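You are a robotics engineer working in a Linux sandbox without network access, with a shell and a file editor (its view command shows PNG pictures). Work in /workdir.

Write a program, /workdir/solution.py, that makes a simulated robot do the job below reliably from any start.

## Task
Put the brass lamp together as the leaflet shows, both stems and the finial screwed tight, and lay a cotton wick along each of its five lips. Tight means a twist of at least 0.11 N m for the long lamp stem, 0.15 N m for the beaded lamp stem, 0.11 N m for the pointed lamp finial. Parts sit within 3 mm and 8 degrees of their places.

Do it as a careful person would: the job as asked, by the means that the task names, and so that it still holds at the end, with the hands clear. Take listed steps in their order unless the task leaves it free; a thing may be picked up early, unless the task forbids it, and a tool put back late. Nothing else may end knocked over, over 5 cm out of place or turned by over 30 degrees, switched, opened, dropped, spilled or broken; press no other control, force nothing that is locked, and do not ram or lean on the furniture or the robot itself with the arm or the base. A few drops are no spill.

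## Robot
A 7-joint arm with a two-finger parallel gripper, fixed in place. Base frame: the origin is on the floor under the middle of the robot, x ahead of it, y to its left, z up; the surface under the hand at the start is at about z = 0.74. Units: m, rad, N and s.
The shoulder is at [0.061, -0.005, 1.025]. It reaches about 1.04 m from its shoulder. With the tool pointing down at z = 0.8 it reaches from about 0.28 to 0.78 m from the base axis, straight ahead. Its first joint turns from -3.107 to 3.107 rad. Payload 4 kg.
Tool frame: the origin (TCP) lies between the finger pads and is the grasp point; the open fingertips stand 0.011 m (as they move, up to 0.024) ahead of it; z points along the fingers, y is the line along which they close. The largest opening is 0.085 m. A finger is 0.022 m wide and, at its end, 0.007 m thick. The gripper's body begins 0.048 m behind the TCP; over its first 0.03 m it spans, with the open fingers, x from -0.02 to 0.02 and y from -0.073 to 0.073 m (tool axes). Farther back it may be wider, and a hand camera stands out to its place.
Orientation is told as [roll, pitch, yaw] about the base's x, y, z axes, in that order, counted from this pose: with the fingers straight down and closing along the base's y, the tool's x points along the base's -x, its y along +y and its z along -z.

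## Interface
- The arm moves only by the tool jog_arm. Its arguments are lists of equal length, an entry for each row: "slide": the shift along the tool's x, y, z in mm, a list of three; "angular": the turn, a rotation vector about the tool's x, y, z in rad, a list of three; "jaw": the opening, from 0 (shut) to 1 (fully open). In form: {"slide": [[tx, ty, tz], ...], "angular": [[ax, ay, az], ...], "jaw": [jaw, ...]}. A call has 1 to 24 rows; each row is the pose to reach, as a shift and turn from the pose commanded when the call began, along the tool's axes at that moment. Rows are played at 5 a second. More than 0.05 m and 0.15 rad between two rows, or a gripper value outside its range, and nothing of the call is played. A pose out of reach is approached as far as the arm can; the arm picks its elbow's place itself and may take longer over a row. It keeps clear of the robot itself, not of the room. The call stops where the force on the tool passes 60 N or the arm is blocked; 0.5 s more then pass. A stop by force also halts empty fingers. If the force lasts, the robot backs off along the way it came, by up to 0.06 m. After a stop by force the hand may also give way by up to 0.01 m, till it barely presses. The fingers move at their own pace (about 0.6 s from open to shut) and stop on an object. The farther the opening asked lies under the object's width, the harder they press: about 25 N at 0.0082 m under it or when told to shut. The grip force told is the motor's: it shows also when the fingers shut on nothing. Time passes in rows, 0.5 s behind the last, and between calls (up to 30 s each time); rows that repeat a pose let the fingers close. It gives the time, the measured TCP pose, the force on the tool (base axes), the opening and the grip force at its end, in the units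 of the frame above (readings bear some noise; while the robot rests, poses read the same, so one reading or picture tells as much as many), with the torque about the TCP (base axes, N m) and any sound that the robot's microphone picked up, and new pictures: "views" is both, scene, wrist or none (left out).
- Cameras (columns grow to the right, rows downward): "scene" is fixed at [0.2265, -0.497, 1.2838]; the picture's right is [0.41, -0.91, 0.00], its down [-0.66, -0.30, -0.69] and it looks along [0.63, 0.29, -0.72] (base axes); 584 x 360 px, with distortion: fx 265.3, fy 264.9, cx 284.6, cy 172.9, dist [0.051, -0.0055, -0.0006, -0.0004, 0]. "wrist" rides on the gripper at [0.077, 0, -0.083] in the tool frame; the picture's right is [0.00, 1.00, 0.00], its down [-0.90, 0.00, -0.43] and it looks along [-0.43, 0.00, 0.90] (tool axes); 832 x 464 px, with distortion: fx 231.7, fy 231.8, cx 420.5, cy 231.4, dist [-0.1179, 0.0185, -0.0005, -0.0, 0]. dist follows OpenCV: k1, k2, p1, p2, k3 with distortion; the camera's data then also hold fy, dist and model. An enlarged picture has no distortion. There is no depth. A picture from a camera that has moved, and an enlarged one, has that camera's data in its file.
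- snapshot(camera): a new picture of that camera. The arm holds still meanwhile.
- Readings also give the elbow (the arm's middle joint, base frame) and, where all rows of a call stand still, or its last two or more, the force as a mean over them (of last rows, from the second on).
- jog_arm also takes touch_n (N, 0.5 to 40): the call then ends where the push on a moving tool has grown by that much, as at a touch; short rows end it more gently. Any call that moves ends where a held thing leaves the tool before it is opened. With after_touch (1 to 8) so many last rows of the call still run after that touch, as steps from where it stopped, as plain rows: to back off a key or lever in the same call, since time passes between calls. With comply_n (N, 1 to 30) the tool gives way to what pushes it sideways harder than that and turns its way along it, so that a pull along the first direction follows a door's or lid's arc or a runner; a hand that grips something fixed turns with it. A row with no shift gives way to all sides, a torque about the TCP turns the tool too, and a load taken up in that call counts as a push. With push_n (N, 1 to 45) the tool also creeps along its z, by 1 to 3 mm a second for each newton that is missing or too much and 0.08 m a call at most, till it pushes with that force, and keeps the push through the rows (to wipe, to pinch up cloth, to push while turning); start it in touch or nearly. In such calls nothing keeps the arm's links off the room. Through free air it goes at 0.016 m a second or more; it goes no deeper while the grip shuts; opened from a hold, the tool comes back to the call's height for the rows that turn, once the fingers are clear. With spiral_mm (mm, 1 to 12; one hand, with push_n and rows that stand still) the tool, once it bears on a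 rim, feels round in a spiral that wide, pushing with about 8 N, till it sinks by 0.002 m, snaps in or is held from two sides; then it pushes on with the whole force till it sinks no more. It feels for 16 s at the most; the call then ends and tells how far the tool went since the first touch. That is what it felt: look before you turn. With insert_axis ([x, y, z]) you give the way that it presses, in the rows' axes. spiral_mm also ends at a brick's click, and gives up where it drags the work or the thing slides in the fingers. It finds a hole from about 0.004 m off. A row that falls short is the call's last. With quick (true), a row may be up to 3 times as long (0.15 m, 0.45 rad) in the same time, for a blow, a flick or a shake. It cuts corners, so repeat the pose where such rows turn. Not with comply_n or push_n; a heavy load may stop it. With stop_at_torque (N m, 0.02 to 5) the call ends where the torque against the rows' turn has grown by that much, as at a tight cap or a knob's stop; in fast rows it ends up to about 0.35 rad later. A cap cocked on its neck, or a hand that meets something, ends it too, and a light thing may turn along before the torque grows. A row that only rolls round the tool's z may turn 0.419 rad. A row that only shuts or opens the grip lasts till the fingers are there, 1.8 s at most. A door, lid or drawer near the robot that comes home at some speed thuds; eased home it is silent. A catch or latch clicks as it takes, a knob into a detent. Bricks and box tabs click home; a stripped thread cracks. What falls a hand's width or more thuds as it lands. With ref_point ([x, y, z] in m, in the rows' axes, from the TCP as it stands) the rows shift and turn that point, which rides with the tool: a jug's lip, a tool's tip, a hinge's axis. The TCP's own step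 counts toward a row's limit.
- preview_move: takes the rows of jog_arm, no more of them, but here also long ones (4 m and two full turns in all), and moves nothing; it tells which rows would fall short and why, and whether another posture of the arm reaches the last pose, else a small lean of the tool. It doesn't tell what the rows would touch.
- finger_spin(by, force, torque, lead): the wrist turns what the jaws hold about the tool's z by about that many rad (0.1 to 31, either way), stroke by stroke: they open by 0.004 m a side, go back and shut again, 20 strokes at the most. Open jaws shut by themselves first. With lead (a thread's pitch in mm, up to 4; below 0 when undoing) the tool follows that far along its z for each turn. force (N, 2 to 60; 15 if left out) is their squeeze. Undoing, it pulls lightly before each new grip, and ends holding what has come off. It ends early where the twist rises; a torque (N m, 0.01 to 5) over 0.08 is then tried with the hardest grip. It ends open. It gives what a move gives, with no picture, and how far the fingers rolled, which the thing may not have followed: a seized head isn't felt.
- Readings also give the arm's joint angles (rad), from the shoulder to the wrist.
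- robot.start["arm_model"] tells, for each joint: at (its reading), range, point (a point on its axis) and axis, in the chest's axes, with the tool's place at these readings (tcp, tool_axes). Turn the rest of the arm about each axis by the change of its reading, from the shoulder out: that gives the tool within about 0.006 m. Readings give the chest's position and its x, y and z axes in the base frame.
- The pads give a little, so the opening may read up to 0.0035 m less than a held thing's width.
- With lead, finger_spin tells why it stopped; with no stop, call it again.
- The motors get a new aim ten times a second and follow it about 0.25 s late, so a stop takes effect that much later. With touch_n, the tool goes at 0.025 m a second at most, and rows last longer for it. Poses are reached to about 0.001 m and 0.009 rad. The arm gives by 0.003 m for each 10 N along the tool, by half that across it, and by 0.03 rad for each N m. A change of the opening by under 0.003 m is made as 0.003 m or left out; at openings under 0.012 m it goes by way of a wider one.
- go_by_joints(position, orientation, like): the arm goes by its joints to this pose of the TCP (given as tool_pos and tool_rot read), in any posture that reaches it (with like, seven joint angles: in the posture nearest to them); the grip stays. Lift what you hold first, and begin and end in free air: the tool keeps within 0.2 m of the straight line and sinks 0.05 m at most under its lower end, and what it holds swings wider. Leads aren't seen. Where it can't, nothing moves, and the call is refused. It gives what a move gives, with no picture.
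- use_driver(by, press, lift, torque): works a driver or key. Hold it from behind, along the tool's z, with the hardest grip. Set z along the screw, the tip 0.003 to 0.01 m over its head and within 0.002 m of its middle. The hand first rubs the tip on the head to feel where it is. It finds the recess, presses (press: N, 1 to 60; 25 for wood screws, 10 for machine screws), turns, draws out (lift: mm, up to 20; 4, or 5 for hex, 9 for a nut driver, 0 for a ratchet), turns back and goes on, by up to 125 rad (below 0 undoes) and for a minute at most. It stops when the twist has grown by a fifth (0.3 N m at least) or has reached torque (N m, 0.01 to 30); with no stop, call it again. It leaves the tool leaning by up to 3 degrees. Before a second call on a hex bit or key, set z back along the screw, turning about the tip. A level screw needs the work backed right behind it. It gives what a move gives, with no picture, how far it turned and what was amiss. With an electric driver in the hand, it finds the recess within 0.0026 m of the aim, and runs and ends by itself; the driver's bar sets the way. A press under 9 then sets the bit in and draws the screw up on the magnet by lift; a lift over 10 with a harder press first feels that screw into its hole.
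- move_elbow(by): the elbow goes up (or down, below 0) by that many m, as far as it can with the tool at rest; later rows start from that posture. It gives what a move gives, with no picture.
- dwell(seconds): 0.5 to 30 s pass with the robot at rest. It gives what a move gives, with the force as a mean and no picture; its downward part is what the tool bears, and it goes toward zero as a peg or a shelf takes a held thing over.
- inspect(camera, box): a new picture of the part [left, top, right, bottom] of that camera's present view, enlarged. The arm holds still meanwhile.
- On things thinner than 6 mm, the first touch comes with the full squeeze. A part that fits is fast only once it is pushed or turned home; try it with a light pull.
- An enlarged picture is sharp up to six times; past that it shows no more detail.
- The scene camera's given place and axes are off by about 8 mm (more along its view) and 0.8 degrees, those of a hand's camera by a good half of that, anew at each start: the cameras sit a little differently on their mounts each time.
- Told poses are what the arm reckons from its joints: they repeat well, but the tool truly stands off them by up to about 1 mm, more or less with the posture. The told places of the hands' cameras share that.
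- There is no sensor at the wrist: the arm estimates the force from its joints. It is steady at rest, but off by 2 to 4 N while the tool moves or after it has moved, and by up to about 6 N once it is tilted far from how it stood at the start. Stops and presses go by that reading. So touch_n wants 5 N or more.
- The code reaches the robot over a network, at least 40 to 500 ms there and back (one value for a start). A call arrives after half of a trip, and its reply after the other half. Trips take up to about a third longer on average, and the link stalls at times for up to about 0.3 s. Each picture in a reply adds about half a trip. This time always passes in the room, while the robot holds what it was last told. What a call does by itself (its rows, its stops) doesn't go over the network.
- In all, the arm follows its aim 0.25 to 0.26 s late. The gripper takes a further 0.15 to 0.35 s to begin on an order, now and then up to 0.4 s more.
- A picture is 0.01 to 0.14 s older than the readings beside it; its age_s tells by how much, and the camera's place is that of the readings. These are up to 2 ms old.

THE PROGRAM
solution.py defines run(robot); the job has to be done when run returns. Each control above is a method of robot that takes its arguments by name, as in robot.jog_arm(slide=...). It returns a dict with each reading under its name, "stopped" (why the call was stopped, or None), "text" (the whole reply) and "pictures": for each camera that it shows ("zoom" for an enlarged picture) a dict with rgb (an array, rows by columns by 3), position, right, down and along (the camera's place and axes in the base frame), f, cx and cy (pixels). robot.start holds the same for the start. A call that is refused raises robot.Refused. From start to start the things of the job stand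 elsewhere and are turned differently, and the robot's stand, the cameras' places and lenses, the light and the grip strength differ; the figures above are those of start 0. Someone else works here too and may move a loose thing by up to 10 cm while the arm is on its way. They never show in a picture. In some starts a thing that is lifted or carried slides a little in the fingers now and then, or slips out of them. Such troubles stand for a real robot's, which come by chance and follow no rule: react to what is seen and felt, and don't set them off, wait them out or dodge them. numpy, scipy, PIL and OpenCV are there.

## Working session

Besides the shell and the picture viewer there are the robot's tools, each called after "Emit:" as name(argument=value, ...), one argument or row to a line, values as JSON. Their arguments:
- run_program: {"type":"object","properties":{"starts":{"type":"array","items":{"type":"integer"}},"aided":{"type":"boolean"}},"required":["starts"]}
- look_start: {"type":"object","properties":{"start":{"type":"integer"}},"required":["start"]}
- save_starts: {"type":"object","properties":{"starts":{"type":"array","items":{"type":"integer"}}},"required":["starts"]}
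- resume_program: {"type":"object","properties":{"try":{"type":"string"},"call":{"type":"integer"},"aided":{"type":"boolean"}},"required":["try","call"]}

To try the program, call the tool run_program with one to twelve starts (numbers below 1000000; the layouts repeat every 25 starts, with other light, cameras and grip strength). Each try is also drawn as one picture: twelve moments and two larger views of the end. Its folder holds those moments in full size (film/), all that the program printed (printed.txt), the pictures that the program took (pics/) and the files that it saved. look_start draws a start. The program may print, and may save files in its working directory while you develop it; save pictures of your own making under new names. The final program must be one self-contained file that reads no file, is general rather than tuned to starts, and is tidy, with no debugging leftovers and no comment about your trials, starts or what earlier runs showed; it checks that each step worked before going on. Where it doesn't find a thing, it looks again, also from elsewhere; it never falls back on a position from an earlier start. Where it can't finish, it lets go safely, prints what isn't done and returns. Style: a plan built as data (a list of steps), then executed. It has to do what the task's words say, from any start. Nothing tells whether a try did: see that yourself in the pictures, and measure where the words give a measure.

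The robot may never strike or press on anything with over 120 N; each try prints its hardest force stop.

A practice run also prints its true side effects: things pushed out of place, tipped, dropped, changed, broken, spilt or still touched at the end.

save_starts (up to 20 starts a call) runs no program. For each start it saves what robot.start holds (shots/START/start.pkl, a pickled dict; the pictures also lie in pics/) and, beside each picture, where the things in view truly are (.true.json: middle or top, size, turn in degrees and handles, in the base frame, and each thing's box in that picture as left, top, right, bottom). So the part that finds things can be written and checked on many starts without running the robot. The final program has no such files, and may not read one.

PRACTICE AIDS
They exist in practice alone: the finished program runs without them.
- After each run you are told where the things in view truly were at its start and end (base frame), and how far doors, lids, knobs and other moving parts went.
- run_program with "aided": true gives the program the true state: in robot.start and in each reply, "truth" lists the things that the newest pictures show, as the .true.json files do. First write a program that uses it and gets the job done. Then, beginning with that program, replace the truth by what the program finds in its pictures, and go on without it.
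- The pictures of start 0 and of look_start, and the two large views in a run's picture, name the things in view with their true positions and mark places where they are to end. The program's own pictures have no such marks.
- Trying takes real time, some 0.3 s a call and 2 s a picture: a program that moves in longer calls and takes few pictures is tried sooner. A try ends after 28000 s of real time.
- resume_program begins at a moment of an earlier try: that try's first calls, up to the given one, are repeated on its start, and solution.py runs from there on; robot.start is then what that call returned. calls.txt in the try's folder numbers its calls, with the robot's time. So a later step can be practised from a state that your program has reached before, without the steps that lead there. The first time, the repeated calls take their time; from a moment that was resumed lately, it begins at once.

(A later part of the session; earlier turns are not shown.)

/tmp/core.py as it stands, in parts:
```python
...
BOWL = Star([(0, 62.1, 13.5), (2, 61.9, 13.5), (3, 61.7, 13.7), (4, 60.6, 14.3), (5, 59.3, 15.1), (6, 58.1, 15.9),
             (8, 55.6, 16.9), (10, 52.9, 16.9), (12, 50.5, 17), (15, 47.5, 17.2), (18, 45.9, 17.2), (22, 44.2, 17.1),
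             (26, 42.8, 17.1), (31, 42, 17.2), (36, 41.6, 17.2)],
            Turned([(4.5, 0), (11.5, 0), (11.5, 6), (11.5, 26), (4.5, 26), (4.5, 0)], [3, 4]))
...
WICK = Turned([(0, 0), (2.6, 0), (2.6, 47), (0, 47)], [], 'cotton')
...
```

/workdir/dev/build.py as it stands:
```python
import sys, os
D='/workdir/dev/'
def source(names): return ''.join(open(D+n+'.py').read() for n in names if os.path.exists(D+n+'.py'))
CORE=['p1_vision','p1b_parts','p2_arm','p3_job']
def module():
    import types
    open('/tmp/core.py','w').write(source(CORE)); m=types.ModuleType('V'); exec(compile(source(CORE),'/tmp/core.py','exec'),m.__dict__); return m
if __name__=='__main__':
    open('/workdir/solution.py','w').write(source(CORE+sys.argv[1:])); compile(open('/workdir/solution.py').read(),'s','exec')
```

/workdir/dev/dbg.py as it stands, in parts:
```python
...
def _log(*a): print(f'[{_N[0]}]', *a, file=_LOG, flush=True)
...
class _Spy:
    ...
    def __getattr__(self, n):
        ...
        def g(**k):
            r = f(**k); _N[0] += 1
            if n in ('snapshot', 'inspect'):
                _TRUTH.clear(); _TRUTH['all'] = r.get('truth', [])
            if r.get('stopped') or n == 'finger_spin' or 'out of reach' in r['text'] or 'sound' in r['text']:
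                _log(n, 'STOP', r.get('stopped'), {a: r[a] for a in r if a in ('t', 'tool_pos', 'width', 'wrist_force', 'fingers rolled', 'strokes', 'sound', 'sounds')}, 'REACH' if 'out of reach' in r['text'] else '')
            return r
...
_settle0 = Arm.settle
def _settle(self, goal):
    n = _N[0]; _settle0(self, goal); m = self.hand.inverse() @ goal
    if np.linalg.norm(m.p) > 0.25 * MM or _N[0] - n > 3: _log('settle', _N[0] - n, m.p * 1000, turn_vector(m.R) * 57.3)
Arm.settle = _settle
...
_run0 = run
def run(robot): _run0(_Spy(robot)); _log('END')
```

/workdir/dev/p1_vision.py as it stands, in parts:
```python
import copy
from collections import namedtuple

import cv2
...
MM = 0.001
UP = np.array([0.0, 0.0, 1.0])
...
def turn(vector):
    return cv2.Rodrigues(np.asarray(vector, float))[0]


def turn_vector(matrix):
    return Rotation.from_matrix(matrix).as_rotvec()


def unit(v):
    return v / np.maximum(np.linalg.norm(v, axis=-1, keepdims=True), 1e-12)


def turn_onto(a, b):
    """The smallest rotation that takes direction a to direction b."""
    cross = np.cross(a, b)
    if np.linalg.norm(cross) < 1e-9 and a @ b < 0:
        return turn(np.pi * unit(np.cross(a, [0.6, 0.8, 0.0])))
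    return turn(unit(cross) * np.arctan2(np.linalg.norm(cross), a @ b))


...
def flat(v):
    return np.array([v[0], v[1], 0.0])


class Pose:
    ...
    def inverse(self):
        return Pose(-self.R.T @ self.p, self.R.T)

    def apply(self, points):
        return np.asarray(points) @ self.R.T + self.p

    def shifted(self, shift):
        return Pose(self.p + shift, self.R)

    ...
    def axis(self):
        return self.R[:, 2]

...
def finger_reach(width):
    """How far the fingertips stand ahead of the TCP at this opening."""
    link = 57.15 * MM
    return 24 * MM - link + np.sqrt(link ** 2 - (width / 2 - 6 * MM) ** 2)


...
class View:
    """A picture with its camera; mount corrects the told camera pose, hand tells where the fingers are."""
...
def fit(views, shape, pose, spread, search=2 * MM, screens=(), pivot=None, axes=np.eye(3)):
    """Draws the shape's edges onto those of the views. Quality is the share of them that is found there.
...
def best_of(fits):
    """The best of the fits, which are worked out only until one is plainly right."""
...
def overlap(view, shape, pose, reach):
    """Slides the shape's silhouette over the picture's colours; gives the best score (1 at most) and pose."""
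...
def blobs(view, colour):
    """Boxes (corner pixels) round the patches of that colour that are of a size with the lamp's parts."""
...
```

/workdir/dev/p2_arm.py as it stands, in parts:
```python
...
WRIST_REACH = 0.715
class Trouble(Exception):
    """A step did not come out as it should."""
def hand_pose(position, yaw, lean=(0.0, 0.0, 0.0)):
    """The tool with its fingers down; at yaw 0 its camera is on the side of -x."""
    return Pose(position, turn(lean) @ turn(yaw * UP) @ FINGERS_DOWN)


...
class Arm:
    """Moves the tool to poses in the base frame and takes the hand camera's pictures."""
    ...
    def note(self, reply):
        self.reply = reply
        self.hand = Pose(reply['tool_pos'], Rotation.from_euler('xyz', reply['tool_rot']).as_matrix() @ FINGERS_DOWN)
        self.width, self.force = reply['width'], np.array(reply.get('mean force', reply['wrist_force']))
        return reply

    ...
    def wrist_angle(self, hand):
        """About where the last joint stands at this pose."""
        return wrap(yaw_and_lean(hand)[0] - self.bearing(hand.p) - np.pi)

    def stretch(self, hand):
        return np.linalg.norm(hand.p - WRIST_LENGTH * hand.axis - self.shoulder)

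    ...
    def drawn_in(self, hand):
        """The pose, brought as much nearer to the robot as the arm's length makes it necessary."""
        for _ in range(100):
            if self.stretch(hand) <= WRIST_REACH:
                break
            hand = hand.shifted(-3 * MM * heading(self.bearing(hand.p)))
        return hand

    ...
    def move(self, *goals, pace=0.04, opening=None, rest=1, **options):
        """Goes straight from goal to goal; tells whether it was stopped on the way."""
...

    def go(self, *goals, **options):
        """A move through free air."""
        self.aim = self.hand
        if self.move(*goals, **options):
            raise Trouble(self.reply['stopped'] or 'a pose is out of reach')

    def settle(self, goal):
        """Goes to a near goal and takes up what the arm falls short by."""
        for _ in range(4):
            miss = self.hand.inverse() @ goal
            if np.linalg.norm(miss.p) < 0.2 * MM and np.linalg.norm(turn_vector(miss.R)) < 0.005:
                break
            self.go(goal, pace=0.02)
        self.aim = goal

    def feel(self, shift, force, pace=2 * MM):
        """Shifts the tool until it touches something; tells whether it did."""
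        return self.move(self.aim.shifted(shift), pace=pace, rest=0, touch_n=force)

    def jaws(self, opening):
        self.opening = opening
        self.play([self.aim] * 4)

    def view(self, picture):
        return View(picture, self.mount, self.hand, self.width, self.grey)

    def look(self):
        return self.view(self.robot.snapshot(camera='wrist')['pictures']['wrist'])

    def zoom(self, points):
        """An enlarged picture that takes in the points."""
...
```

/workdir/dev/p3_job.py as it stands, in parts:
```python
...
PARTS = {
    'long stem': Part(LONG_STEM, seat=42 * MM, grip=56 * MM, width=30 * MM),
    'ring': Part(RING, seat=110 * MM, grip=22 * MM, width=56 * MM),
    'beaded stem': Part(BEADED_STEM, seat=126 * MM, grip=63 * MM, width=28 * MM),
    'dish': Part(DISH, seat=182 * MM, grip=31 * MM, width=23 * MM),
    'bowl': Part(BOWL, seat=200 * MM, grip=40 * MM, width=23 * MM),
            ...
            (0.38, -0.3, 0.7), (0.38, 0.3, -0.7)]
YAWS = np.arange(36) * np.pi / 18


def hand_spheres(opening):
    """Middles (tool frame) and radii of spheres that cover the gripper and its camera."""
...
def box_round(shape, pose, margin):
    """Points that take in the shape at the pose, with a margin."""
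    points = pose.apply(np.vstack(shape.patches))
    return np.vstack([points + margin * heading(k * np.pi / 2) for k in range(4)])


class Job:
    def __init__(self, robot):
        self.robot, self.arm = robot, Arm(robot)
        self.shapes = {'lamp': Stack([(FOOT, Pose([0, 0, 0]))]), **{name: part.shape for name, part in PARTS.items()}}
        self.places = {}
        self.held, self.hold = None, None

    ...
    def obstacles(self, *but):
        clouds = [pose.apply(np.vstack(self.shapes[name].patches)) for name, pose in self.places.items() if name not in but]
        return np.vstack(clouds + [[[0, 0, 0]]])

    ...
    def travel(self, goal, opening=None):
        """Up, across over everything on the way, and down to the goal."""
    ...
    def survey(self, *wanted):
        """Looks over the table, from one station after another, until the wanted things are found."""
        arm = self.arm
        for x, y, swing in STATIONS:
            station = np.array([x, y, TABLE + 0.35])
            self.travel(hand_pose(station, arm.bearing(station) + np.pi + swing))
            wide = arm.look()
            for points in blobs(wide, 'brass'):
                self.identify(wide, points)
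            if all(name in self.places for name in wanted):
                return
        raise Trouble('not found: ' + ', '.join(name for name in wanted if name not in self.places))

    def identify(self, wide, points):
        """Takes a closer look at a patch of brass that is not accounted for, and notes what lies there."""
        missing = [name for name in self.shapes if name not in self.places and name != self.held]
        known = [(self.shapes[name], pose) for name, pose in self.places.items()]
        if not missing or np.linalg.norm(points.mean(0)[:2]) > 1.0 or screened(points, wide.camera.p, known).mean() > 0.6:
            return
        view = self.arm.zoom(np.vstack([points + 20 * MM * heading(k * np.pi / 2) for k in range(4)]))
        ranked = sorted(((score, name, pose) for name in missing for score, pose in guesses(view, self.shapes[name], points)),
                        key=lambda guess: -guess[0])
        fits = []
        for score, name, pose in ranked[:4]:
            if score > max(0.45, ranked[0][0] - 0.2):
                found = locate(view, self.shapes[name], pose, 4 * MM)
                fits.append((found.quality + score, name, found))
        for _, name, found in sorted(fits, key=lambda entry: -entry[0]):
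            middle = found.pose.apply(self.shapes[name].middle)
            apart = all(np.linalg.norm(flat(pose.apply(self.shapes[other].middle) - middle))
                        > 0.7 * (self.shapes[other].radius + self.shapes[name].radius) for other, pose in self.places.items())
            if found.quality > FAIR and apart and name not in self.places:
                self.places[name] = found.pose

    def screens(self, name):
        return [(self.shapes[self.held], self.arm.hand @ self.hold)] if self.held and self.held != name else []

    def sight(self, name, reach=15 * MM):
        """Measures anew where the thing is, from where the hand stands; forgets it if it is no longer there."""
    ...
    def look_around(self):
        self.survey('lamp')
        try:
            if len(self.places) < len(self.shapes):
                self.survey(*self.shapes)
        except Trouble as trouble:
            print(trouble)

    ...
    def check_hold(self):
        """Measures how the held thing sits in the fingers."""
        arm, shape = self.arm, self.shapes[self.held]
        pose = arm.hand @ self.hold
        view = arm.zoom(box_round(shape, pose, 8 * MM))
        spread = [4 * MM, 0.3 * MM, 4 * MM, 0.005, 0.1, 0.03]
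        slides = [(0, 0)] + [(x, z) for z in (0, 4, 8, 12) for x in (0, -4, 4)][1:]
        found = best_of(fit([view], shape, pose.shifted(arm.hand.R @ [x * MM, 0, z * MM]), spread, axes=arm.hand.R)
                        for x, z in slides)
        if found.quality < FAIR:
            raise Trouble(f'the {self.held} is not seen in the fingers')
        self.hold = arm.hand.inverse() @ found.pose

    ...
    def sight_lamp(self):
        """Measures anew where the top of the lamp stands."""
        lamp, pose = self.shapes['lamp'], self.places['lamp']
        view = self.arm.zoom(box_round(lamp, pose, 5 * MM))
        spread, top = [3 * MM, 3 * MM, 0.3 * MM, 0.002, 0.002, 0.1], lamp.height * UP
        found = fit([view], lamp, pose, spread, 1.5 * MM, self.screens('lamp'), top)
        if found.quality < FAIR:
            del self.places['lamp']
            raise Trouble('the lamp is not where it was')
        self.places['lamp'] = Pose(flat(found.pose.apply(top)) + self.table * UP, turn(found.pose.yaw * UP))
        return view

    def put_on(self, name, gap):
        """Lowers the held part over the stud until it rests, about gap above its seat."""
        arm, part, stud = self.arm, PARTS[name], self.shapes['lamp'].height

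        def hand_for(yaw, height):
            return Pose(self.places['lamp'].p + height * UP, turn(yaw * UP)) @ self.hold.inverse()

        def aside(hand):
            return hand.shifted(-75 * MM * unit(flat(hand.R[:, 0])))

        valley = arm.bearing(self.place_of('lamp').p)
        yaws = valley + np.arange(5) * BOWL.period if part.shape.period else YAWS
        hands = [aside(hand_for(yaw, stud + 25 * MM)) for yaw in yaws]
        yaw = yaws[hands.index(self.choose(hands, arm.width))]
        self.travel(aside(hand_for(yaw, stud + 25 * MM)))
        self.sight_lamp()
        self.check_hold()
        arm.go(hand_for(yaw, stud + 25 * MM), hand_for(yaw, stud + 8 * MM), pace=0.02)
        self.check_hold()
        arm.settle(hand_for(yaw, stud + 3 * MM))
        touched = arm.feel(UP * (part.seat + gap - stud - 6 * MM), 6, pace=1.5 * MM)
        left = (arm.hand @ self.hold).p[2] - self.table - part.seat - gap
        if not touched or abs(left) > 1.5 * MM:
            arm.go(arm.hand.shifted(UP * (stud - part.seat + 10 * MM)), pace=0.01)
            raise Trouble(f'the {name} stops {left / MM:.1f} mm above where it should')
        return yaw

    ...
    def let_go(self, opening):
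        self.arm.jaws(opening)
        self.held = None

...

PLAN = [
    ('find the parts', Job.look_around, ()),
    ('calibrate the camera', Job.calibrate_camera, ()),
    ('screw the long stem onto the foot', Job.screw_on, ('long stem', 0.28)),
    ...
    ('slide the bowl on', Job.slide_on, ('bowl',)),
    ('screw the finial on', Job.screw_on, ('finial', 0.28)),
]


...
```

```bash
cd /workdir; cut -c1-250 runs/011_start10/dbg.txt
```

```text
[0] ===== 0 find the parts t 0.0 cpu 0
[5] identify BOWL q0.89 n335 x26 [ 652.5  -221.87  743.7 ] tilt 0.7 bowl [-8.4  3.  -4.3] 0
[6] identify BEADED_STEM q0.77 n281 x2 [649.55 220.1  742.88] tilt 0.7 stem [-6.17  3.53 -1.38] 0
[7] identify LONG_STEM q0.76 n224 x2 [642.7  110.24 741.79] tilt 0.6 stem [-5.06  3.81 -2.46] 0
[8] identify LAMP1 q0.79 n304 x2 [579.44 -41.7  737.27] tilt 0.0 foot [-4.56  3.3  -2.73] 0
[9] identify DISH q0.91 n110 x16 [ 540.87 -258.18  761.59] tilt 180.0 dish [-3.13  2.82 -4.41] 0
[10] identify RING q0.87 n149 x4 [529.7  227.3  743.88] tilt 0.5 ring [-6.29  3.23 -0.12] 0
[11] identify FINIAL q0.90 n143 x2 [522.98 117.36 743.61] tilt 0.4 finial [-4.97  3.12 -0.39] 0
[11] {'bowl': [653.0, -223.0, 743.0], 'beaded stem': [650.0, 220.0, 743.0], 'long stem': [643.0, 110.0, 742.0], 'lamp': [579.0, -42.0, 737.0], 'dish': [541.0, -258.0, 762.0], 'ring': [530.0, 227.0, 744.0], 'finial': [523.0, 117.0, 743.0]}
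[11] ===== 1 calibrate the camera t 7.2 cpu 4
[13] sight LAMP1 q0.80 n340 x12 [586.74 -49.79 738.94] tilt 0.5 foot [ 2.83 -4.58 -1.06] 0
[15] sight LAMP1 q0.97 n256 x2 [583.3  -50.05 737.25] tilt 0.5 foot [-0.5  -4.98 -2.75] 0
[17] sight LAMP1 q0.81 n338 x2 [585.16 -49.81 737.69] tilt 0.5 foot [ 1.32 -4.64 -2.31] 0
[19] sight LAMP1 q0.90 n339 x2 [579.84 -46.84 737.83] tilt 0.7 foot [-3.86 -1.93 -2.17] 0
[21] sight LAMP1 q0.89 n337 x2 [581.58 -40.34 737.86] tilt 0.7 foot [-2.37  4.38 -2.14] 0
[23] sight LAMP1 q0.73 n338 x12 [588.42 -40.91 738.19] tilt 0.6 foot [ 4.19  4.   -1.81] 0
[25] sight LAMP1 q0.95 n236 x2 [585.8  -40.3  736.46] tilt 0.4 foot [ 1.67  4.58 -3.54] 0
[27] sight LAMP1 q0.77 n346 x4 [587.11 -40.19 739.95] tilt 0.6 foot [ 2.89  4.69 -0.05] 0
[29] sight LAMP1 q0.66 n341 x12 [586.33 -40.26 738.73] tilt 0.5 foot [ 2.12  4.67 -1.27] 0
[31] sight LAMP1 q0.79 n342 x2 [586.39 -40.16 738.29] tilt 0.5 foot [ 2.24  4.69 -1.72] 0
[31] mount [ 0.36 -3.19 -2.79] [0.21 0.12 0.5 ] [584.65 -44.74 738.92]
[31] ===== 2 screw the long stem onto the foot t 43.9 cpu 6
[33] sight LONG_STEM q0.80 n224 x4 [648.6  106.21 742.21] tilt 0.2 stem [ 0.73  0.12 -2.04] 0
[35] sight LONG_STEM q0.71 n219 x4 [648.89 106.13 742.1 ] tilt 0.2 stem [ 1.01  0.06 -2.15] 0
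[39] settle 4 [-0.23  0.84  0.54] [-0.   -0.57  0.  ]
[44] settle 4 [-0.31 -0.39 -0.26] [0.   0.11 0.12]
[47] check_hold LONG_STEM q0.79 n156 x1 [648.49 105.97 772.7 ] tilt 0.1 stem [ 0.51 -0.08 -1.55] 0
[47]    hold [-0.36 -0.26 55.5 ] axis [ -0.1    0.07 -57.3 ] w 0.0288
[49] sight_lamp LAMP1 q0.94 n271 x1 [584.34 -44.69 738.66] tilt 0.1 foot [ 0.36  0.29 -1.34] 0
[50] check_hold LONG_STEM q0.82 n157 x1 [509.19 -44.47 813.03] tilt 0.2 stem [ 0.09  0.38 -1.22] 0
[50]    hold [-0.48 -0.43 55.57] axis [  0.04   0.2  -57.3 ] w 0.0288
[52] check_hold LONG_STEM q0.76 n155 x1 [584.92 -44.6  796.19] tilt 0.6 stem [ 0.5   0.22 -2.06] 0
[52]    hold [-0.19 -0.5  55.31] axis [ -0.41   0.23 -57.3 ] w 0.0288
[56] settle 4 [ 0.26 -0.19  0.57] [ 0.46 -0.12  0.1 ]
[57] jog_arm STOP stopped in row 8: the force on the tool changed by as much as was asked; the commanded pose now lies on the row's line, as far along as the tool got {'t': 80.4, 'tool_pos': [0.5849, -0.0453, 0.8397], 'wrist_force': [1.2, 0.0, -3.0],
[62] settle 4 [ 0.07  0.63 -0.11] [ 0.11  0.   -0.  ]
[63] finger_spin STOP None {'t': 150.5, 'tool_pos': [0.5829, -0.0456, 0.8395], 'wrist_force': [1.1, 0.9, 0.5], 'width': 0.0443, 'fingers rolled': 16.057, 'strokes': 6} 
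[64] finger_spin STOP the twist at the wrist rose to the torque asked for {'t': 177.2, 'tool_pos': [0.5828, -0.0459, 0.8391], 'wrist_force': [2.1, 0.1, 0.0], 'width': 0.0441, 'fingers rolled': 2.496, 'strokes': 3} 
[65] ===== 3 slide the ring on t 179.2 cpu 7
[68] sight RING q0.96 n143 x2 [537.18 224.01 743.1 ] tilt 0.1 ring [ 1.19 -0.   -0.9 ] 0
[70] sight RING q0.95 n142 x2 [537.23 223.85 743.  ] tilt 0.2 ring [ 1.25 -0.15 -1.  ] 0
[74] settle 4 [-0.16 -0.15 -0.25] [-0.17 -0.   -0.  ]
[79] settle 4 [0.   0.36 0.25] [ 0.29 -0.11 -0.  ]
[82] check_hold RING q0.88 n143 x1 [538.54 223.03 772.87] tilt 0.2 ring [ 1.54 -0.   -0.13] 0
[82]    hold [-0.08  0.91 22.33] axis [ -0.05   0.33 -57.3 ] w 0.0565
[84] sight_lamp LAMP2 q0.84 n270 x1 [584.29 -44.42 738.75] tilt 0.1 foot [ 0.31  0.53 -1.25] 0
[85] check_hold RING q0.96 n143 x1 [508.56 -43.48 896.52] tilt 0.3 ring [ 0.57  0.49 -0.48] 0
[85]    hold [ 0.   -0.67 22.48] axis [  0.02   0.38 -57.3 ] w 0.0565
[87] check_hold RING q0.96 n144 x1 [585.31 -44.89 880.59] tilt 0.2 ring [ 1.3   0.1  -0.41] 0
[87]    hold [ 0.02 -0.42 22.31] axis [  0.1   0.4 -57.3] w 0.0565
[91] settle 4 [ 0.49 -0.53  0.37] [-0.11 -0.12  0.04]
[93] TROUBLE slide the ring on the ring stops 0.4 mm above where it should
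[93] ===== 3 slide the ring on t 219.0 cpu 8
[95] sight_lamp LAMP2 q0.81 n270 x1 [584.22 -44.4  738.89] tilt 0.1 foot [ 0.22  0.54 -1.11] 0
[96] check_hold RING q0.96 n143 x1 [509.27 -44.29 897.42] tilt 0.1 ring [ 0.26 -0.3  -0.58] 0
[96]    hold [-0.27 -0.63 22.48] axis [  0.04   0.41 -57.3 ] w 0.0565
[98] check_hold RING q0.96 n145 x1 [584.43 -45.75 879.77] tilt 0.1 ring [ 0.44  0.23 -1.23] 0
[98]    hold [-0.07 -0.16 22.43] axis [  0.05   0.42 -57.3 ] w 0.0565
[102] settle 4 [ 0.39  0.42 -0.04] [-0.14  0.05  0.1 ]
[103] jog_arm STOP stopped in row 21: the force on the tool changed by as much as was asked; the commanded pose now lies on the row's line, as far along as the tool got {'t': 232.3, 'tool_pos': [0.5843, -0.0447, 0.8717], 'wrist_force': [2.1, 0.2, -2.
[105] ===== 4 screw the beaded stem on t 235.7 cpu 8
[107] sight BEADED_STEM q0.78 n265 x4 [656.75 215.86 742.46] tilt 0.2 stem [ 0.92 -0.23 -1.79] 0
[109] sight BEADED_STEM q0.69 n269 x4 [656.87 215.8  742.16] tilt 0.2 stem [ 1.06 -0.26 -2.09] 0
[113] settle 4 [-0.25 -0.01  0.04] [ 0.06  0.   -0.08]
[118] settle 4 [-0.44 -0.08  0.14] [-0.4  -0.11  0.32]
[121] check_hold BEADED_STEM q0.79 n225 x1 [656.94 215.8  772.79] tilt 0.2 stem [ 1.08 -0.24 -1.46] 0
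[121]    hold [-0.33  0.24 60.91] axis [  0.24  -0.31 -57.3 ] w 0.0273
[123] sight_lamp LAMP3 q0.77 n302 x1 [584.38 -44.13 738.98] tilt 0.1 foot [ 0.34  0.92 -1.02] 0
[124] check_hold BEADED_STEM q0.77 n222 x1 [508.45 -44.45 897.88] tilt 0.6 stem [ 0.96 -0.21 -1.37] 0
[124]    hold [-0.09 -0.25 60.62] axis [ -0.29  -0.26 -57.3 ] w 0.0273
[126] check_hold BEADED_STEM q0.74 n223 x12 [583.66 -43.49 879.94] tilt 0.3 stem [ 0.42  0.45 -2.31] 0
[126]    hold [-0.43 -0.31 61.26] axis [ -0.54  -0.23 -57.3 ] w 0.0273
[130] settle 4 [-0.22  0.11  0.23] [-0.28  0.03  0.29]
[131] jog_arm STOP stopped in row 8: the force on the tool changed by as much as was asked; the commanded pose now lies on the row's line, as far along as the tool got {'t': 268.7, 'tool_pos': [0.5849, -0.0454, 0.9295], 'wrist_force': [-0.5, -2.0, -3
[136] settle 4 [ 0.08 -0.74  0.09] [-0.17  0.29  0.  ]
[137] finger_spin STOP None {'t': 337.8, 'tool_pos': [0.5823, -0.0454, 0.9303], 'wrist_force': [1.5, 0.5, -1.5], 'width': 0.0416, 'fingers rolled': 16.057, 'strokes': 6} 
[138] finger_spin STOP the twist at the wrist rose to the torque asked for {'t': 365.5, 'tool_pos': [0.5826, -0.0456, 0.9304], 'wrist_force': [2.0, -0.7, -0.5], 'width': 0.0412, 'fingers rolled': 2.618, 'strokes': 3} 
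[139] ===== 5 slide the dish on t 367.7 cpu 9
[139] TROUBLE slide the dish on the dish has fallen over
[139] ===== 5 slide the dish on t 367.7 cpu 9
[139] TROUBLE slide the dish on the dish has fallen over
[139] END
```

```bash
cd /workdir; cat > dev/t1.py <<'E'

def run(robot):
    np.set_printoptions(suppress=True, precision=2)
    a = Arm(robot); f = open('t.txt', 'w')
    g = hand_pose([0.58, 0.0, 0.93], np.pi + 0.5)
    def show(tag, goal):
        print(tag, 't %.1f' % a.reply['t'], (a.hand.p - goal.p) * 1000, turn_vector(a.hand.R @ goal.R.T) * 1000, a.force, file=f)
    a.move(g); show('big', g)
    for k in range(3): a.note(robot.dwell(seconds=0.5)); show('  dwell', g)
    r = robot.snapshot(camera='wrist'); print([k for k in r], file=f); a.note(r); show('  snap', g)
    for d in ([0, 0, -20], [10, 0, 0], [0.5, 0, 0], [0, 0.5, 0], [0, 0, 0.5], [-0.5, -0.5, 0], [0, 0, 0], [0, 0, 0], [0, 0, -3], [0, 0, -3], [0, 0, -3]):
        g = g.shifted(np.array(d) * MM); a.move(g, pace=0.02); show(str(d), g)
        for k in range(2): a.note(robot.dwell(seconds=0.5)); show('  dwell', g)
    for k in range(4):
        a.go(g); show('go', g); a.note(robot.dwell(seconds=0.5)); show('  dwell', g)
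    for k in range(5):
        g = g.shifted(-3 * MM * UP); a.move(g, pace=0.0015, touch_n=6, rest=0); show('feel', g)
    for k in range(3):
        g = g.shifted(30 * MM * UP); a.move(g, rest=5); show('rest5', g);  a.note(robot.dwell(seconds=0.5)); show('  dwell', g)
E
python3 dev/build.py t1
```

```text
(no output)
```

Emit:
run_program(
  starts=[10],
  aided=true,
)

```text
start 10: the program crashed; ended at 9 s after 6 calls; force stops 0; side effects: none; picture: runs/012_start10/film.png
truly, at the start (base frame, m): lamp foot middle [0.584, -0.045, 0.765], turned -90.0 degrees; lamp ring middle [0.536, 0.224, 0.752], turned 86.0 degrees; round drip dish middle [0.544, -0.261, 0.757], turned -84.0 degrees; star oil bowl middle [0.661, -0.225, 0.761], turned -88.0 degrees; cotton wick middle [0.514, -0.359, 0.76], turned -88.0 degrees; cotton wick middle [0.56, -0.357, 0.76], turned -88.0 degrees; cotton wick middle [0.606, -0.355, 0.76], turned -88.0 degrees; cotton wick middle [0.652, -0.354, 0.76], turned -88.0 degrees; cotton wick middle [0.698, -0.352, 0.76], turned -88.0 degrees; long lamp stem middle [0.648, 0.106, 0.79], turned 86.0 degrees; beaded lamp stem middle [0.656, 0.216, 0.798], turned 86.0 degrees; pointed lamp finial middle [0.528, 0.114, 0.777], turned 86.0 degrees; lamp stem tray middle [0.592, 0.165, 0.746], turned -94.0 degrees; blue napkin middle [0.592, 0.419, 0.754], its own corners [[0.614, 0.45, 0.741], [0.668, 0.398, 0.742], [0.64, 0.367, 0.749], [0.5, 0.501, 0.741]], 33% lying open
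truly, at the end (base frame, m): lamp foot middle [0.584, -0.045, 0.765], turned -90.0 degrees; lamp ring middle [0.536, 0.224, 0.752], turned 86.0 degrees; round drip dish middle [0.544, -0.261, 0.757], turned -84.0 degrees; star oil bowl middle [0.661, -0.225, 0.761], turned -88.0 degrees; cotton wick middle [0.514, -0.359, 0.76], turned -88.0 degrees; cotton wick middle [0.56, -0.357, 0.76], turned -88.0 degrees; cotton wick middle [0.606, -0.355, 0.76], turned -88.0 degrees; cotton wick middle [0.652, -0.354, 0.76], turned -88.0 degrees; cotton wick middle [0.698, -0.352, 0.76], turned -88.0 degrees; long lamp stem middle [0.648, 0.106, 0.79], turned 86.0 degrees; beaded lamp stem middle [0.656, 0.216, 0.798], turned 86.0 degrees; pointed lamp finial middle [0.528, 0.114, 0.777], turned 86.0 degrees; lamp stem tray middle [0.592, 0.165, 0.746], turned -94.0 degrees; lamp leaflet middle [0.871, -0.145, 0.873], turned -88.0 degrees; wick board middle [0.603, -0.277, 0.749], turned -88.0 degrees
Traceback (most recent call last):
  File "solution.py", line 1006, in run
    r = robot.snapshot(camera='wrist'); print([k for k in r], file=f); a.note(r); show('  snap', g)
                                                                       ~~~~~~^^^
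  File "solution.py", line 570, in note
    self.hand = Pose(reply['tool_pos'], Rotation.from_euler('xyz', reply['tool_rot']).as_matrix() @ FINGERS_DOWN)
                     ~~~~~^^^^^^^^^^^^
KeyError: 'tool_pos'
```

```bash
cd /workdir; cut -c1-250 runs/012_start10/t.txt
```

```text
big t 6.0 [-0.1 -0.9  0.3] [-0.96  1.75  2.59] [ 2.  -0.2 -0.6]
  dwell t 7.0 [-0.1 -0.7  0.5] [-0.96  1.75  2.59] [ 2.   -0.17 -0.73]
  dwell t 8.1 [-0.1 -0.7  0.4] [-0.96  1.75  2.59] [ 2.   -0.17 -0.76]
  dwell t 9.2 [-0.1 -0.7  0.5] [-0.96  1.75  2.59] [ 1.96 -0.16 -0.75]
['stopped', 'text', 'taken', 'truth', 'pictures']
```

```bash
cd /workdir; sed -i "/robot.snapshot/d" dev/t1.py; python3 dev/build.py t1
```

```text
(no output)
```

Emit:
run_program(
  starts=[10],
  aided=true,
)

```text
start 10: the program ran to its end; ended at 68 s after 57 calls; force stops 0; side effects: none; picture: runs/013_start10/film.png
truly, at the start (base frame, m): lamp foot middle [0.584, -0.045, 0.765], turned -90.0 degrees; lamp ring middle [0.536, 0.224, 0.752], turned 86.0 degrees; round drip dish middle [0.544, -0.261, 0.757], turned -84.0 degrees; star oil bowl middle [0.661, -0.225, 0.761], turned -88.0 degrees; cotton wick middle [0.514, -0.359, 0.76], turned -88.0 degrees; cotton wick middle [0.56, -0.357, 0.76], turned -88.0 degrees; cotton wick middle [0.606, -0.355, 0.76], turned -88.0 degrees; cotton wick middle [0.652, -0.354, 0.76], turned -88.0 degrees; cotton wick middle [0.698, -0.352, 0.76], turned -88.0 degrees; long lamp stem middle [0.648, 0.106, 0.79], turned 86.0 degrees; beaded lamp stem middle [0.656, 0.216, 0.798], turned 86.0 degrees; pointed lamp finial middle [0.528, 0.114, 0.777], turned 86.0 degrees; lamp stem tray middle [0.592, 0.165, 0.746], turned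 -94.0 degrees; blue napkin middle [0.592, 0.419, 0.754], its own corners [[0.614, 0.45, 0.741], [0.668, 0.398, 0.742], [0.64, 0.367, 0.749], [0.5, 0.501, 0.741]], 33% lying open
truly, at the end (base frame, m): lamp foot middle [0.584, -0.045, 0.765], turned -90.0 degrees; lamp ring middle [0.536, 0.224, 0.752], turned 86.0 degrees; round drip dish middle [0.544, -0.261, 0.757], turned -84.0 degrees; star oil bowl middle [0.661, -0.225, 0.761], turned -88.0 degrees; cotton wick middle [0.514, -0.359, 0.76], turned -88.0 degrees; cotton wick middle [0.56, -0.357, 0.76], turned -88.0 degrees; cotton wick middle [0.606, -0.355, 0.76], turned -88.0 degrees; cotton wick middle [0.652, -0.354, 0.76], turned -88.0 degrees; cotton wick middle [0.698, -0.352, 0.76], turned -88.0 degrees; long lamp stem middle [0.648, 0.106, 0.79], turned 86.0 degrees; beaded lamp stem middle [0.656, 0.216, 0.798], turned 86.0 degrees; pointed lamp finial middle [0.528, 0.114, 0.777], turned 86.0 degrees; lamp stem tray middle [0.592, 0.165, 0.746], turned -94.0 degrees; lamp leaflet middle [0.871, -0.145, 0.873], turned -88.0 degrees; wick board middle [0.603, -0.277, 0.749], turned -88.0 degrees
```

```bash
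cd /workdir; cut -c1-250 runs/013_start10/t.txt
```

```text
big t 6.0 [-0.1 -0.9  0.3] [-0.96  1.75  2.59] [ 2.  -0.2 -0.6]
  dwell t 7.0 [-0.1 -0.7  0.5] [-0.96  1.75  2.59] [ 2.   -0.17 -0.73]
  dwell t 8.1 [-0.1 -0.7  0.4] [-0.96  1.75  2.59] [ 2.   -0.17 -0.76]
  dwell t 9.2 [-0.1 -0.7  0.5] [-0.96  1.75  2.59] [ 1.96 -0.16 -0.75]
[0, 0, -20] t 10.6 [ 0.1 -1.   0.1] [-1.92  3.51  2.59] [ 2.1 -0.1  0. ]
  dwell t 11.6 [ 0.2 -0.9  0.5] [-0.96  1.75  2.59] [ 2.05 -0.11 -0.01]
  dwell t 12.7 [ 0.2 -1.   0.4] [-0.96  1.75  2.59] [ 2.07 -0.1   0.01]
[10, 0, 0] t 13.9 [-0.3 -0.3  0.1] [-1.92  3.51  2.59] [1.7 0.5 0.6]
  dwell t 14.9 [-0.3 -0.4  0.3] [-0.96  1.75  2.59] [1.73 0.54 0.65]
  dwell t 16.0 [-0.3 -0.4  0.2] [-0.96  1.75  2.59] [1.75 0.56 0.65]
[0.5, 0, 0] t 17.0 [ 0.1 -0.9  0.2] [-0.96  1.75  2.59] [2.  0.9 0.5]
  dwell t 18.1 [ 0.1 -0.9  0.2] [-0.96  1.75  2.59] [2.03 0.89 0.57]
  dwell t 19.1 [ 0.1 -0.9  0.2] [-0.96  1.75  2.59] [2.03 0.89 0.53]
[0, 0.5, 0] t 20.1 [ 0.6 -0.5  0.3] [-0.96  1.75  2.59] [2.1 0.8 0.5]
  dwell t 21.2 [ 0.5 -0.6  0.4] [-0.96  1.75  2.59] [2.15 0.79 0.44]
  dwell t 22.3 [ 0.5 -0.6  0.3] [-0.96  1.75  2.59] [2.14 0.77 0.44]
[0, 0, 0.5] t 23.2 [ 0.5 -0.6 -0.2] [-0.96  1.75  2.59] [2.1 0.8 0.4]
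  dwell t 24.3 [ 0.5 -0.6 -0.2] [-0.96  1.75  2.59] [2.12 0.78 0.45]
  dwell t 25.4 [ 0.5 -0.6 -0.2] [-0.96  1.75  2.59] [2.13 0.83 0.46]
[-0.5, -0.5, 0] t 26.4 [-0.3 -0.3 -0.1] [-0.96  1.75  2.59] [2.1 0.8 0.1]
  dwell t 27.4 [-0.3 -0.3 -0.2] [-0.96  1.75  2.59] [2.06 0.81 0.16]
  dwell t 28.5 [-0.3 -0.3 -0.2] [-0.96  1.75  2.59] [2.08 0.8  0.14]
[0, 0, 0] t 29.5 [-0.3 -0.3 -0.2] [-0.96  1.75  2.59] [2.09 0.81 0.13]
  dwell t 30.6 [-0.3 -0.3 -0.1] [-0.96  1.75  2.59] [2.05 0.78 0.14]
  dwell t 31.6 [-0.3 -0.3 -0.2] [-0.96  1.75  2.59] [2.04 0.79 0.12]
[0, 0, 0] t 32.6 [-0.3 -0.3 -0.2] [-0.96  1.75  2.59] [2.1  0.76 0.11]
  dwell t 33.7 [-0.3 -0.2 -0.2] [-0.96  1.75  2.59] [2.1  0.76 0.12]
  dwell t 34.7 [-0.3 -0.2 -0.2] [-0.96  1.75  2.59] [2.1  0.78 0.13]
[0, 0, -3] t 35.7 [ 0.2 -0.4 -0.2] [-0.96  1.75  2.59] [1.9 0.6 0.4]
  dwell t 36.8 [ 0.2 -0.4 -0.1] [-0.96  1.75  2.59] [1.95 0.56 0.32]
  dwell t 37.9 [ 0.2 -0.4 -0.1] [-0.96  1.75  2.59] [1.94 0.56 0.32]
[0, 0, -3] t 38.8 [ 0.  -0.4 -0.1] [-1.92  3.51  2.59] [2.3 0.4 0.1]
  dwell t 39.9 [ 0.1 -0.4  0.2] [-0.96  1.75  2.59] [2.29 0.3  0.09]
  dwell t 41.0 [ 0.1 -0.4  0.1] [-0.96  1.75  2.59] [2.28 0.32 0.1 ]
[0, 0, -3] t 42.0 [-0.1 -0.4 -0.1] [-1.92  3.51  2.59] [ 1.6  0.2 -0.6]
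  dwell t 43.0 [ 0.  -0.4  0.1] [-0.96  1.75  2.59] [ 1.63  0.22 -0.57]
  dwell t 44.1 [ 0.  -0.4  0. ] [-0.96  1.75  2.59] [ 1.64  0.22 -0.58]
go t 45.1 [ 0.  -0.3  0. ] [-0.95  1.76 -6.41] [ 1.4 -0.5 -0.7]
  dwell t 46.1 [ 0.  -0.4  0. ] [-0.95  1.76 -6.41] [ 1.39 -0.42 -0.74]
go t 47.1 [0.5 0.3 0.2] [ 5.91 -2.46  2.6 ] [ 1.3 -0.3 -0.5]
  dwell t 48.2 [0.5 0.3 0.2] [ 5.91 -2.46  2.6 ] [ 1.3  -0.29 -0.51]
go t 49.2 [-0.9 -0.1 -0.1] [-0.96  1.75  2.59] [ 1.1  0.2 -0.3]
  dwell t 50.2 [-0.9  0.   0. ] [-0.96  1.75  2.59] [ 1.13  0.1  -0.26]
go t 51.2 [ 0.6  0.3 -0.4] [-4.39 -2.39 -4.41] [ 2.1 -0.3 -0.2]
  dwell t 52.3 [ 0.6  0.3 -0.4] [-4.39 -2.39 -4.41] [ 2.13 -0.39 -0.14]
feel t 53.7 [ 0.3  0.5 -0.1] [-4.39 -2.39 -4.41] [ 2.3 -0.8 -0.2]
feel t 55.0 [ 0.6  0.2 -0.7] [-4.39 -2.39 -4.41] [ 1.8 -0.9 -0.2]
feel t 56.4 [ 0.8  0.2 -0.2] [-4.39 -2.39 -4.41] [ 1.7 -0.5 -0.4]
feel t 57.8 [ 0.9  0.2 -0.6] [-4.39 -2.39 -4.41] [ 1.8 -0.6 -0.8]
feel t 59.1 [ 1.2  0.2 -0.1] [-4.39 -2.39 -4.41] [ 1.8 -0.7 -0.7]
rest5 t 61.1 [ 0.5  0.3 -0.2] [-4.39 -2.39 -4.41] [ 2.89  0.25 -0.7 ]
  dwell t 62.2 [ 0.5  0.3 -0.1] [-4.39 -2.39 -4.41] [ 2.96  0.29 -0.87]
rest5 t 64.2 [0.1 0.  0.2] [-4.39 -2.39 -4.41] [ 1.96 -0.66 -0.56]
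  dwell t 65.2 [0.1 0.  0.3] [-4.39 -2.39 -4.41] [ 2.04 -0.67 -0.62]
rest5 t 67.2 [ 0.3  0.1 -0.7] [-4.39 -2.39 -4.41] [ 1.15 -0.72  0.23]
  dwell t 68.3 [ 0.3  0.1 -0.6] [-4.39 -2.39 -4.41] [ 1.14 -0.75  0.09]
```

```bash
cd /workdir
python3 - <<'E'
s=open('dev/p2_arm.py').read()
old=s[s.index("    def go(self"):s.index("    def feel(self")]
new='''    def go(self, *goals, **options):
        """A move through free air; it also takes up half of what the arm stands off its aim."""
        off = self.aim.inverse() @ self.hand
        self.aim = self.aim @ Pose(off.p / 2, turn(turn_vector(off.R) / 2))
        if self.move(*goals, **options):
            raise Trouble(self.reply['stopped'] or 'a pose is out of reach')

    def settle(self, goal, point=(0, 0, 0)):
        """Goes to a near goal until the point (tool frame) is as close to its place as the arm can bring it."""
        for tolerance in np.array([0.3, 0.4, 0.5, 0.6, 0.7]) * MM:
            if (np.linalg.norm(self.hand.apply(point) - goal.apply(point)) < tolerance
                    and np.linalg.norm(turn_vector(self.hand.R @ goal.R.T)) < 0.012):
                break
            self.go(goal, pace=0.02, rest=2)

'''
s=s.replace(old,new)
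s=s.replace('''    def view(self, picture):
        return View(picture, self.mount, self.hand, self.width, self.grey)
''','''    def view(self, picture):
        view = View(picture, self.mount, None, self.width, self.grey)
        view.hand = self.hand = view.told @ self.bracket.inverse()
        return view
''')
open('dev/p2_arm.py','w').write(s)

s=open('dev/p3_job.py').read()
s=s.replace("fits.append((found.quality + score, name, found))","fits.append((found.quality + score + 0.1 * found.pose.axis[2], name, found))")
s=s.replace('''        pose = arm.hand @ self.hold
        view = arm.zoom(box_round(shape, pose, 8 * MM))
''','''        view = arm.zoom(box_round(shape, arm.hand @ self.hold, 8 * MM))
        pose = arm.hand @ self.hold
''')
s=s.replace('''        arm.settle(hand_for(yaw, stud + 3 * MM))
        touched = arm.feel(UP * (part.seat + gap - stud - 6 * MM), 6, pace=1.5 * MM)
''','''        arm.settle(hand_for(yaw, stud + 2 * MM), self.hold.p)
        arm.feel(UP * (part.seat + gap - stud - 7 * MM), 6, pace=1.5 * MM)
''').replace("if not touched or abs(left) > 1.5 * MM:","if abs(left) > 1.5 * MM:")
s=s.replace('''        found = fit([view], lamp, pose, spread, 1.5 * MM, self.screens('lamp'), top)
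''','''        swings = sorted(np.arange(-0.6, 0.62, 0.06), key=abs) if lamp.period else [0]
        found = best_of(fit([view], lamp, pose @ Pose([0, 0, 0], turn(swing * UP)), spread, 2 * MM, self.screens('lamp'), top)
                        for swing in swings)
''')
s=s.replace('''            for points in blobs(wide, 'brass'):
                self.identify(wide, points)
            if all(name in self.places for name in wanted):
                return
        raise Trouble('not found: ' + ', '.join(name for name in wanted if name not in self.places))
''','''            for colour in {self.shapes[name].colour for name in wanted}:
                for points in blobs(wide, colour):
                    self.identify(wide, points, colour)
            if all(name in self.places for name in wanted):
                return
        raise Trouble('not found: ' + ', '.join(name for name in wanted if name not in self.places))
''')
s=s.replace('''    def identify(self, wide, points):
        """Takes a closer look at a patch of brass that is not accounted for, and notes what lies there."""
        missing = [name for name in self.shapes if name not in self.places and name != self.held]
''','''    def identify(self, wide, points, colour):
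        """Takes a closer look at a patch of colour that is not accounted for, and notes what lies there."""
        missing = {shape: name for name, shape in self.shapes.items()
                   if shape.colour == colour and name not in self.places and name != self.held}.values()
''')
s=s.replace('''                        > 0.7 * (self.shapes[other].radius + self.shapes[name].radius) for''','''                        > 0.7 * (self.shapes[other].radius + self.shapes[name].radius) + 3 * MM for''')
s=s.replace('''**{name: part.shape for name, part in PARTS.items()}}
''','''**{name: part.shape for name, part in PARTS.items()}}
        self.shapes.update({f'wick {k + 1}': WICK for k in range(5)})
''')
s=s.replace('''        self.survey('lamp')
        try:
            if len(self.places) < len(self.shapes):
                self.survey(*self.shapes)
''','''        try:
            self.survey('lamp', *PARTS)
''')
s=s.replace('''YAWS = np.arange(36) * np.pi / 18
''','''YAWS = np.arange(36) * np.pi / 18
LIP_SLOPE = 0.17
LIP_MIDDLE = np.array([39.3, 0, 12.3]) * MM
''')
s=s.replace('''

PLAN = [''','''
    # ---- wicks

    def wick_grip(self, name, end, pitch, roll):
        """The hand that pinches one end of the wick with a corner of its fingertips, its camera on that side."""
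        pose = self.places[name]
        along = unit(flat(pose.axis * end))
        frame = Pose(pose.apply(WICK.middle) + pose.axis * end * 19 * MM - 2.8 * MM * UP, np.c_[along, np.cross(along, UP), -UP])
        return frame @ Pose([0, 0, 0], turn([roll, 0, 0]) @ turn([0, -pitch, 0])) @ Pose([-11 * MM, 0, -finger_reach(5 * MM)])

    def lip(self, number):
        """The frame of a lip's wick: its middle, with x outward along it."""
        _, bowl = next(member for member in self.shapes['lamp'].members if member[0] is BOWL)
        return (self.places['lamp'] @ bowl @ Pose([0, 0, 0], turn(UP * BOWL.period * number))
                @ Pose(LIP_MIDDLE, turn([0, -LIP_SLOPE, 0])))

    def over_lip(self, number, hold):
        """The hand that holds the wick in line with the lip, its fingertips just clear of the bowl's rim."""
        lip, along = self.lip(number), hold.axis * np.sign(hold.axis[0])
        R = lip.R @ np.diag([1, -1, -1]) @ turn_onto(along, np.array([1.0, 0, 0]))
        hand = Pose(lip.p - R @ hold.apply(WICK.middle), R)
        tip = hand.apply([4 * MM, 0, finger_reach(5 * MM)])
        return hand.shifted(UP * (self.table + PARTS['bowl'].seat + 18 * MM - tip[2]))

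    def take_wick(self, number):
        arm, opening = self.arm, 16 * MM
        wicks = [name for name, shape in self.shapes.items() if shape is WICK]
        if not all(name in self.places for name in wicks):
            self.survey(*wicks)
        points = cKDTree(self.obstacles(*wicks))
        middles, radii = hand_spheres(opening)

        def cost(choice):
            name, _, pitch, roll = choice
            hand = self.wick_grip(*choice)
            laying = self.over_lip(number, hand.inverse() @ self.places[name]).shifted(20 * MM * UP)
            room = np.min(points.query(hand.apply(middles))[0] - radii)
            strain = sum(max(arm.stretch(pose) - WRIST_REACH, 0) for pose in (hand, laying))
            return (100 * max(0.02 - room, 0) + 300 * strain + 5 * max(abs(arm.wrist_angle(hand)) - 2.6, 0)
                    + abs(pitch - LIP_SLOPE) + 4 * abs(roll) - 5 * np.linalg.norm(flat(self.places[name].p)))

        name, end, pitch, roll = min(itertools.product(wicks, (1, -1), np.arange(0.1, 0.56, 0.07), np.arange(-4, 5) * 0.04), key=cost)
        outward = self.places[name].axis * end

        def grip():
            return self.wick_grip(name, np.sign(self.places[name].axis @ outward), pitch, roll)

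        self.travel(arm.drawn_in(grip().shifted(70 * MM * UP)), opening)
        self.sight(name, 15 * MM)
        arm.go(grip().shifted(15 * MM * UP), pace=0.02)
        self.sight(name, 5 * MM)
        arm.settle(grip().shifted(7 * MM * UP))
        if arm.feel(-7 * MM * UP, 6, pace=1.5 * MM):
            arm.move(arm.hand.shifted(0.5 * MM * UP))
        arm.jaws(0)
        if not 2 * MM < arm.width < 8 * MM:
            arm.jaws(opening)
            raise Trouble('the fingers did not close on the wick')
        self.held, self.hold = name, arm.hand.inverse() @ self.places.pop(name)
        arm.go(arm.hand.shifted(UP * 20 * MM), pace=0.01)
        arm.zoom(box_round(WICK, arm.hand @ self.hold, 8 * MM))

    def lay_wick(self, number):
        arm = self.arm
        if not self.held:
            self.take_wick(number)
        self.travel(arm.drawn_in(self.over_lip(number, self.hold).shifted(85 * MM * UP)))
        self.sight_lamp()
        hand = self.over_lip(number, self.hold)
        arm.go(hand.shifted(25 * MM * UP), hand.shifted(6 * MM * UP), pace=0.02)
        arm.zoom(box_round(WICK, arm.hand @ self.hold, 8 * MM))
        arm.settle(hand.shifted(5 * MM * UP), self.hold.apply(WICK.middle))
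        if arm.feel(-5 * MM * UP, 6, pace=1.5 * MM):
            arm.move(arm.hand.shifted(0.5 * MM * UP))
        del self.shapes[self.held]
        self.let_go(12 * MM)
        arm.go(hand.shifted(25 * MM * UP), pace=0.01)
        arm.go(arm.drawn_in(hand.shifted(85 * MM * UP)), opening=0.05)
        self.check_wick(number)

    def check_wick(self, number):
        lip = self.lip(number)
        pose = lip @ Pose([-WICK.height / 2, 0, 0], turn([0, np.pi / 2, 0]))
        view = self.arm.zoom(box_round(WICK, pose, 15 * MM))
        start = overlap(view, WICK, pose, 8 * MM)[1]
        found = fit([view], WICK, start, [4 * MM, 4 * MM, 0.5 * MM, 0, 0.02, 0.1], axes=lip.R)
        off = lip.inverse() @ found.pose
        print('wick', number, found.quality, off.apply(WICK.middle) * 1000, off.axis * 57.3)


PLAN = [''')
s=s.replace('''('finial', 0.28)),
''','''('finial', 0.28)),
    *((f'lay a wick along lip {k + 1}', Job.lay_wick, (lip,)) for k, lip in enumerate((2, 3, 1, 4, 0))),
''')
open('dev/p3_job.py','w').write(s)
s=open('dev/p1_vision.py').read()
s=s.replace("import copy\n","import copy\nimport itertools\n")
open('dev/p1_vision.py','w').write(s)
s=open('dev/dbg.py').read()
s=s.replace('''def _settle(self, goal):
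    n = _N[0]; _settle0(self, goal); m = self.hand.inverse() @ goal
    if np.linalg.norm(m.p) > 0.25 * MM or _N[0] - n > 3:''','''def _settle(self, goal, *a):
    n = _N[0]; _settle0(self, goal, *a); m = self.hand.inverse() @ goal
    if np.linalg.norm(m.p) > 0.7 * MM:''')
s=s.replace("_log(n, 'STOP', r.get('stopped'), {","_log(n, 'STOP', str(r.get('stopped'))[:70], {")
s=s.replace("_log('END')","_log('END')\n_jaws0 = Arm.jaws\ndef _jaws(self, o):\n    _jaws0(self, o); _log('   jaws %.1f -> %.1f' % (o * 1000, self.width * 1000), self.hand.p * 1000)\nArm.jaws = _jaws")
open('dev/dbg.py','w').write(s)
E
python3 dev/build.py dbg && echo ok
```

```text
ok
```

Emit:
run_program(
  starts=[10],
  aided=true,
)

```text
start 10: the program ran to its end; ended at 96 s after 68 calls; force stops 0; side effects: lamp lower is still touched; picture: runs/014_start10/film.png
truly, at the start (base frame, m): lamp foot middle [0.584, -0.045, 0.765], turned -90.0 degrees; lamp ring middle [0.536, 0.224, 0.752], turned 86.0 degrees; round drip dish middle [0.544, -0.261, 0.757], turned -84.0 degrees; star oil bowl middle [0.661, -0.225, 0.761], turned -88.0 degrees; cotton wick middle [0.514, -0.359, 0.76], turned -88.0 degrees; cotton wick middle [0.56, -0.357, 0.76], turned -88.0 degrees; cotton wick middle [0.606, -0.355, 0.76], turned -88.0 degrees; cotton wick middle [0.652, -0.354, 0.76], turned -88.0 degrees; cotton wick middle [0.698, -0.352, 0.76], turned -88.0 degrees; long lamp stem middle [0.648, 0.106, 0.79], turned 86.0 degrees; beaded lamp stem middle [0.656, 0.216, 0.798], turned 86.0 degrees; pointed lamp finial middle [0.528, 0.114, 0.777], turned 86.0 degrees; lamp stem tray middle [0.592, 0.165, 0.746], turned -94.0 degrees; blue napkin middle [0.592,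 0.419, 0.754], its own corners [[0.614, 0.45, 0.741], [0.668, 0.398, 0.742], [0.64, 0.367, 0.749], [0.5, 0.501, 0.741]], 33% lying open
truly, at the end (base frame, m): lamp foot middle [0.584, -0.045, 0.765], turned -90.0 degrees; lamp ring middle [0.536, 0.224, 0.752], turned 86.0 degrees; round drip dish middle [0.544, -0.261, 0.757], turned -84.0 degrees; star oil bowl middle [0.661, -0.225, 0.761], turned -88.0 degrees; cotton wick middle [0.514, -0.359, 0.76], turned -88.0 degrees; cotton wick middle [0.56, -0.357, 0.76], turned -88.0 degrees; cotton wick middle [0.606, -0.355, 0.76], turned -88.0 degrees; cotton wick middle [0.652, -0.354, 0.76], turned -88.0 degrees; cotton wick middle [0.698, -0.352, 0.76], turned -88.0 degrees; long lamp stem middle [0.586, -0.044, 0.853], turned 76.0 degrees; beaded lamp stem middle [0.656, 0.216, 0.798], turned 86.0 degrees; pointed lamp finial middle [0.528, 0.114, 0.777], turned 86.0 degrees; lamp stem tray middle [0.592, 0.165, 0.746], turned -94.0 degrees; wick board middle [0.603, -0.277, 0.749], turned -88.0 degrees; lamp leaflet middle [0.871, -0.145, 0.873], turned -88.0 degrees
screw the long stem onto the foot: the long stem stops 2.7 mm above where it should
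screw the long stem onto the foot: the long stem stops 3.0 mm above where it should
Not done: screw the long stem onto the foot; slide the ring on; screw the beaded stem on; slide the dish on; slide the bowl on; screw the finial on; lay a wick along lip 1; lay a wick along lip 2; lay a wick along lip 3; lay a wick along lip 4; lay a wick along lip 5
```

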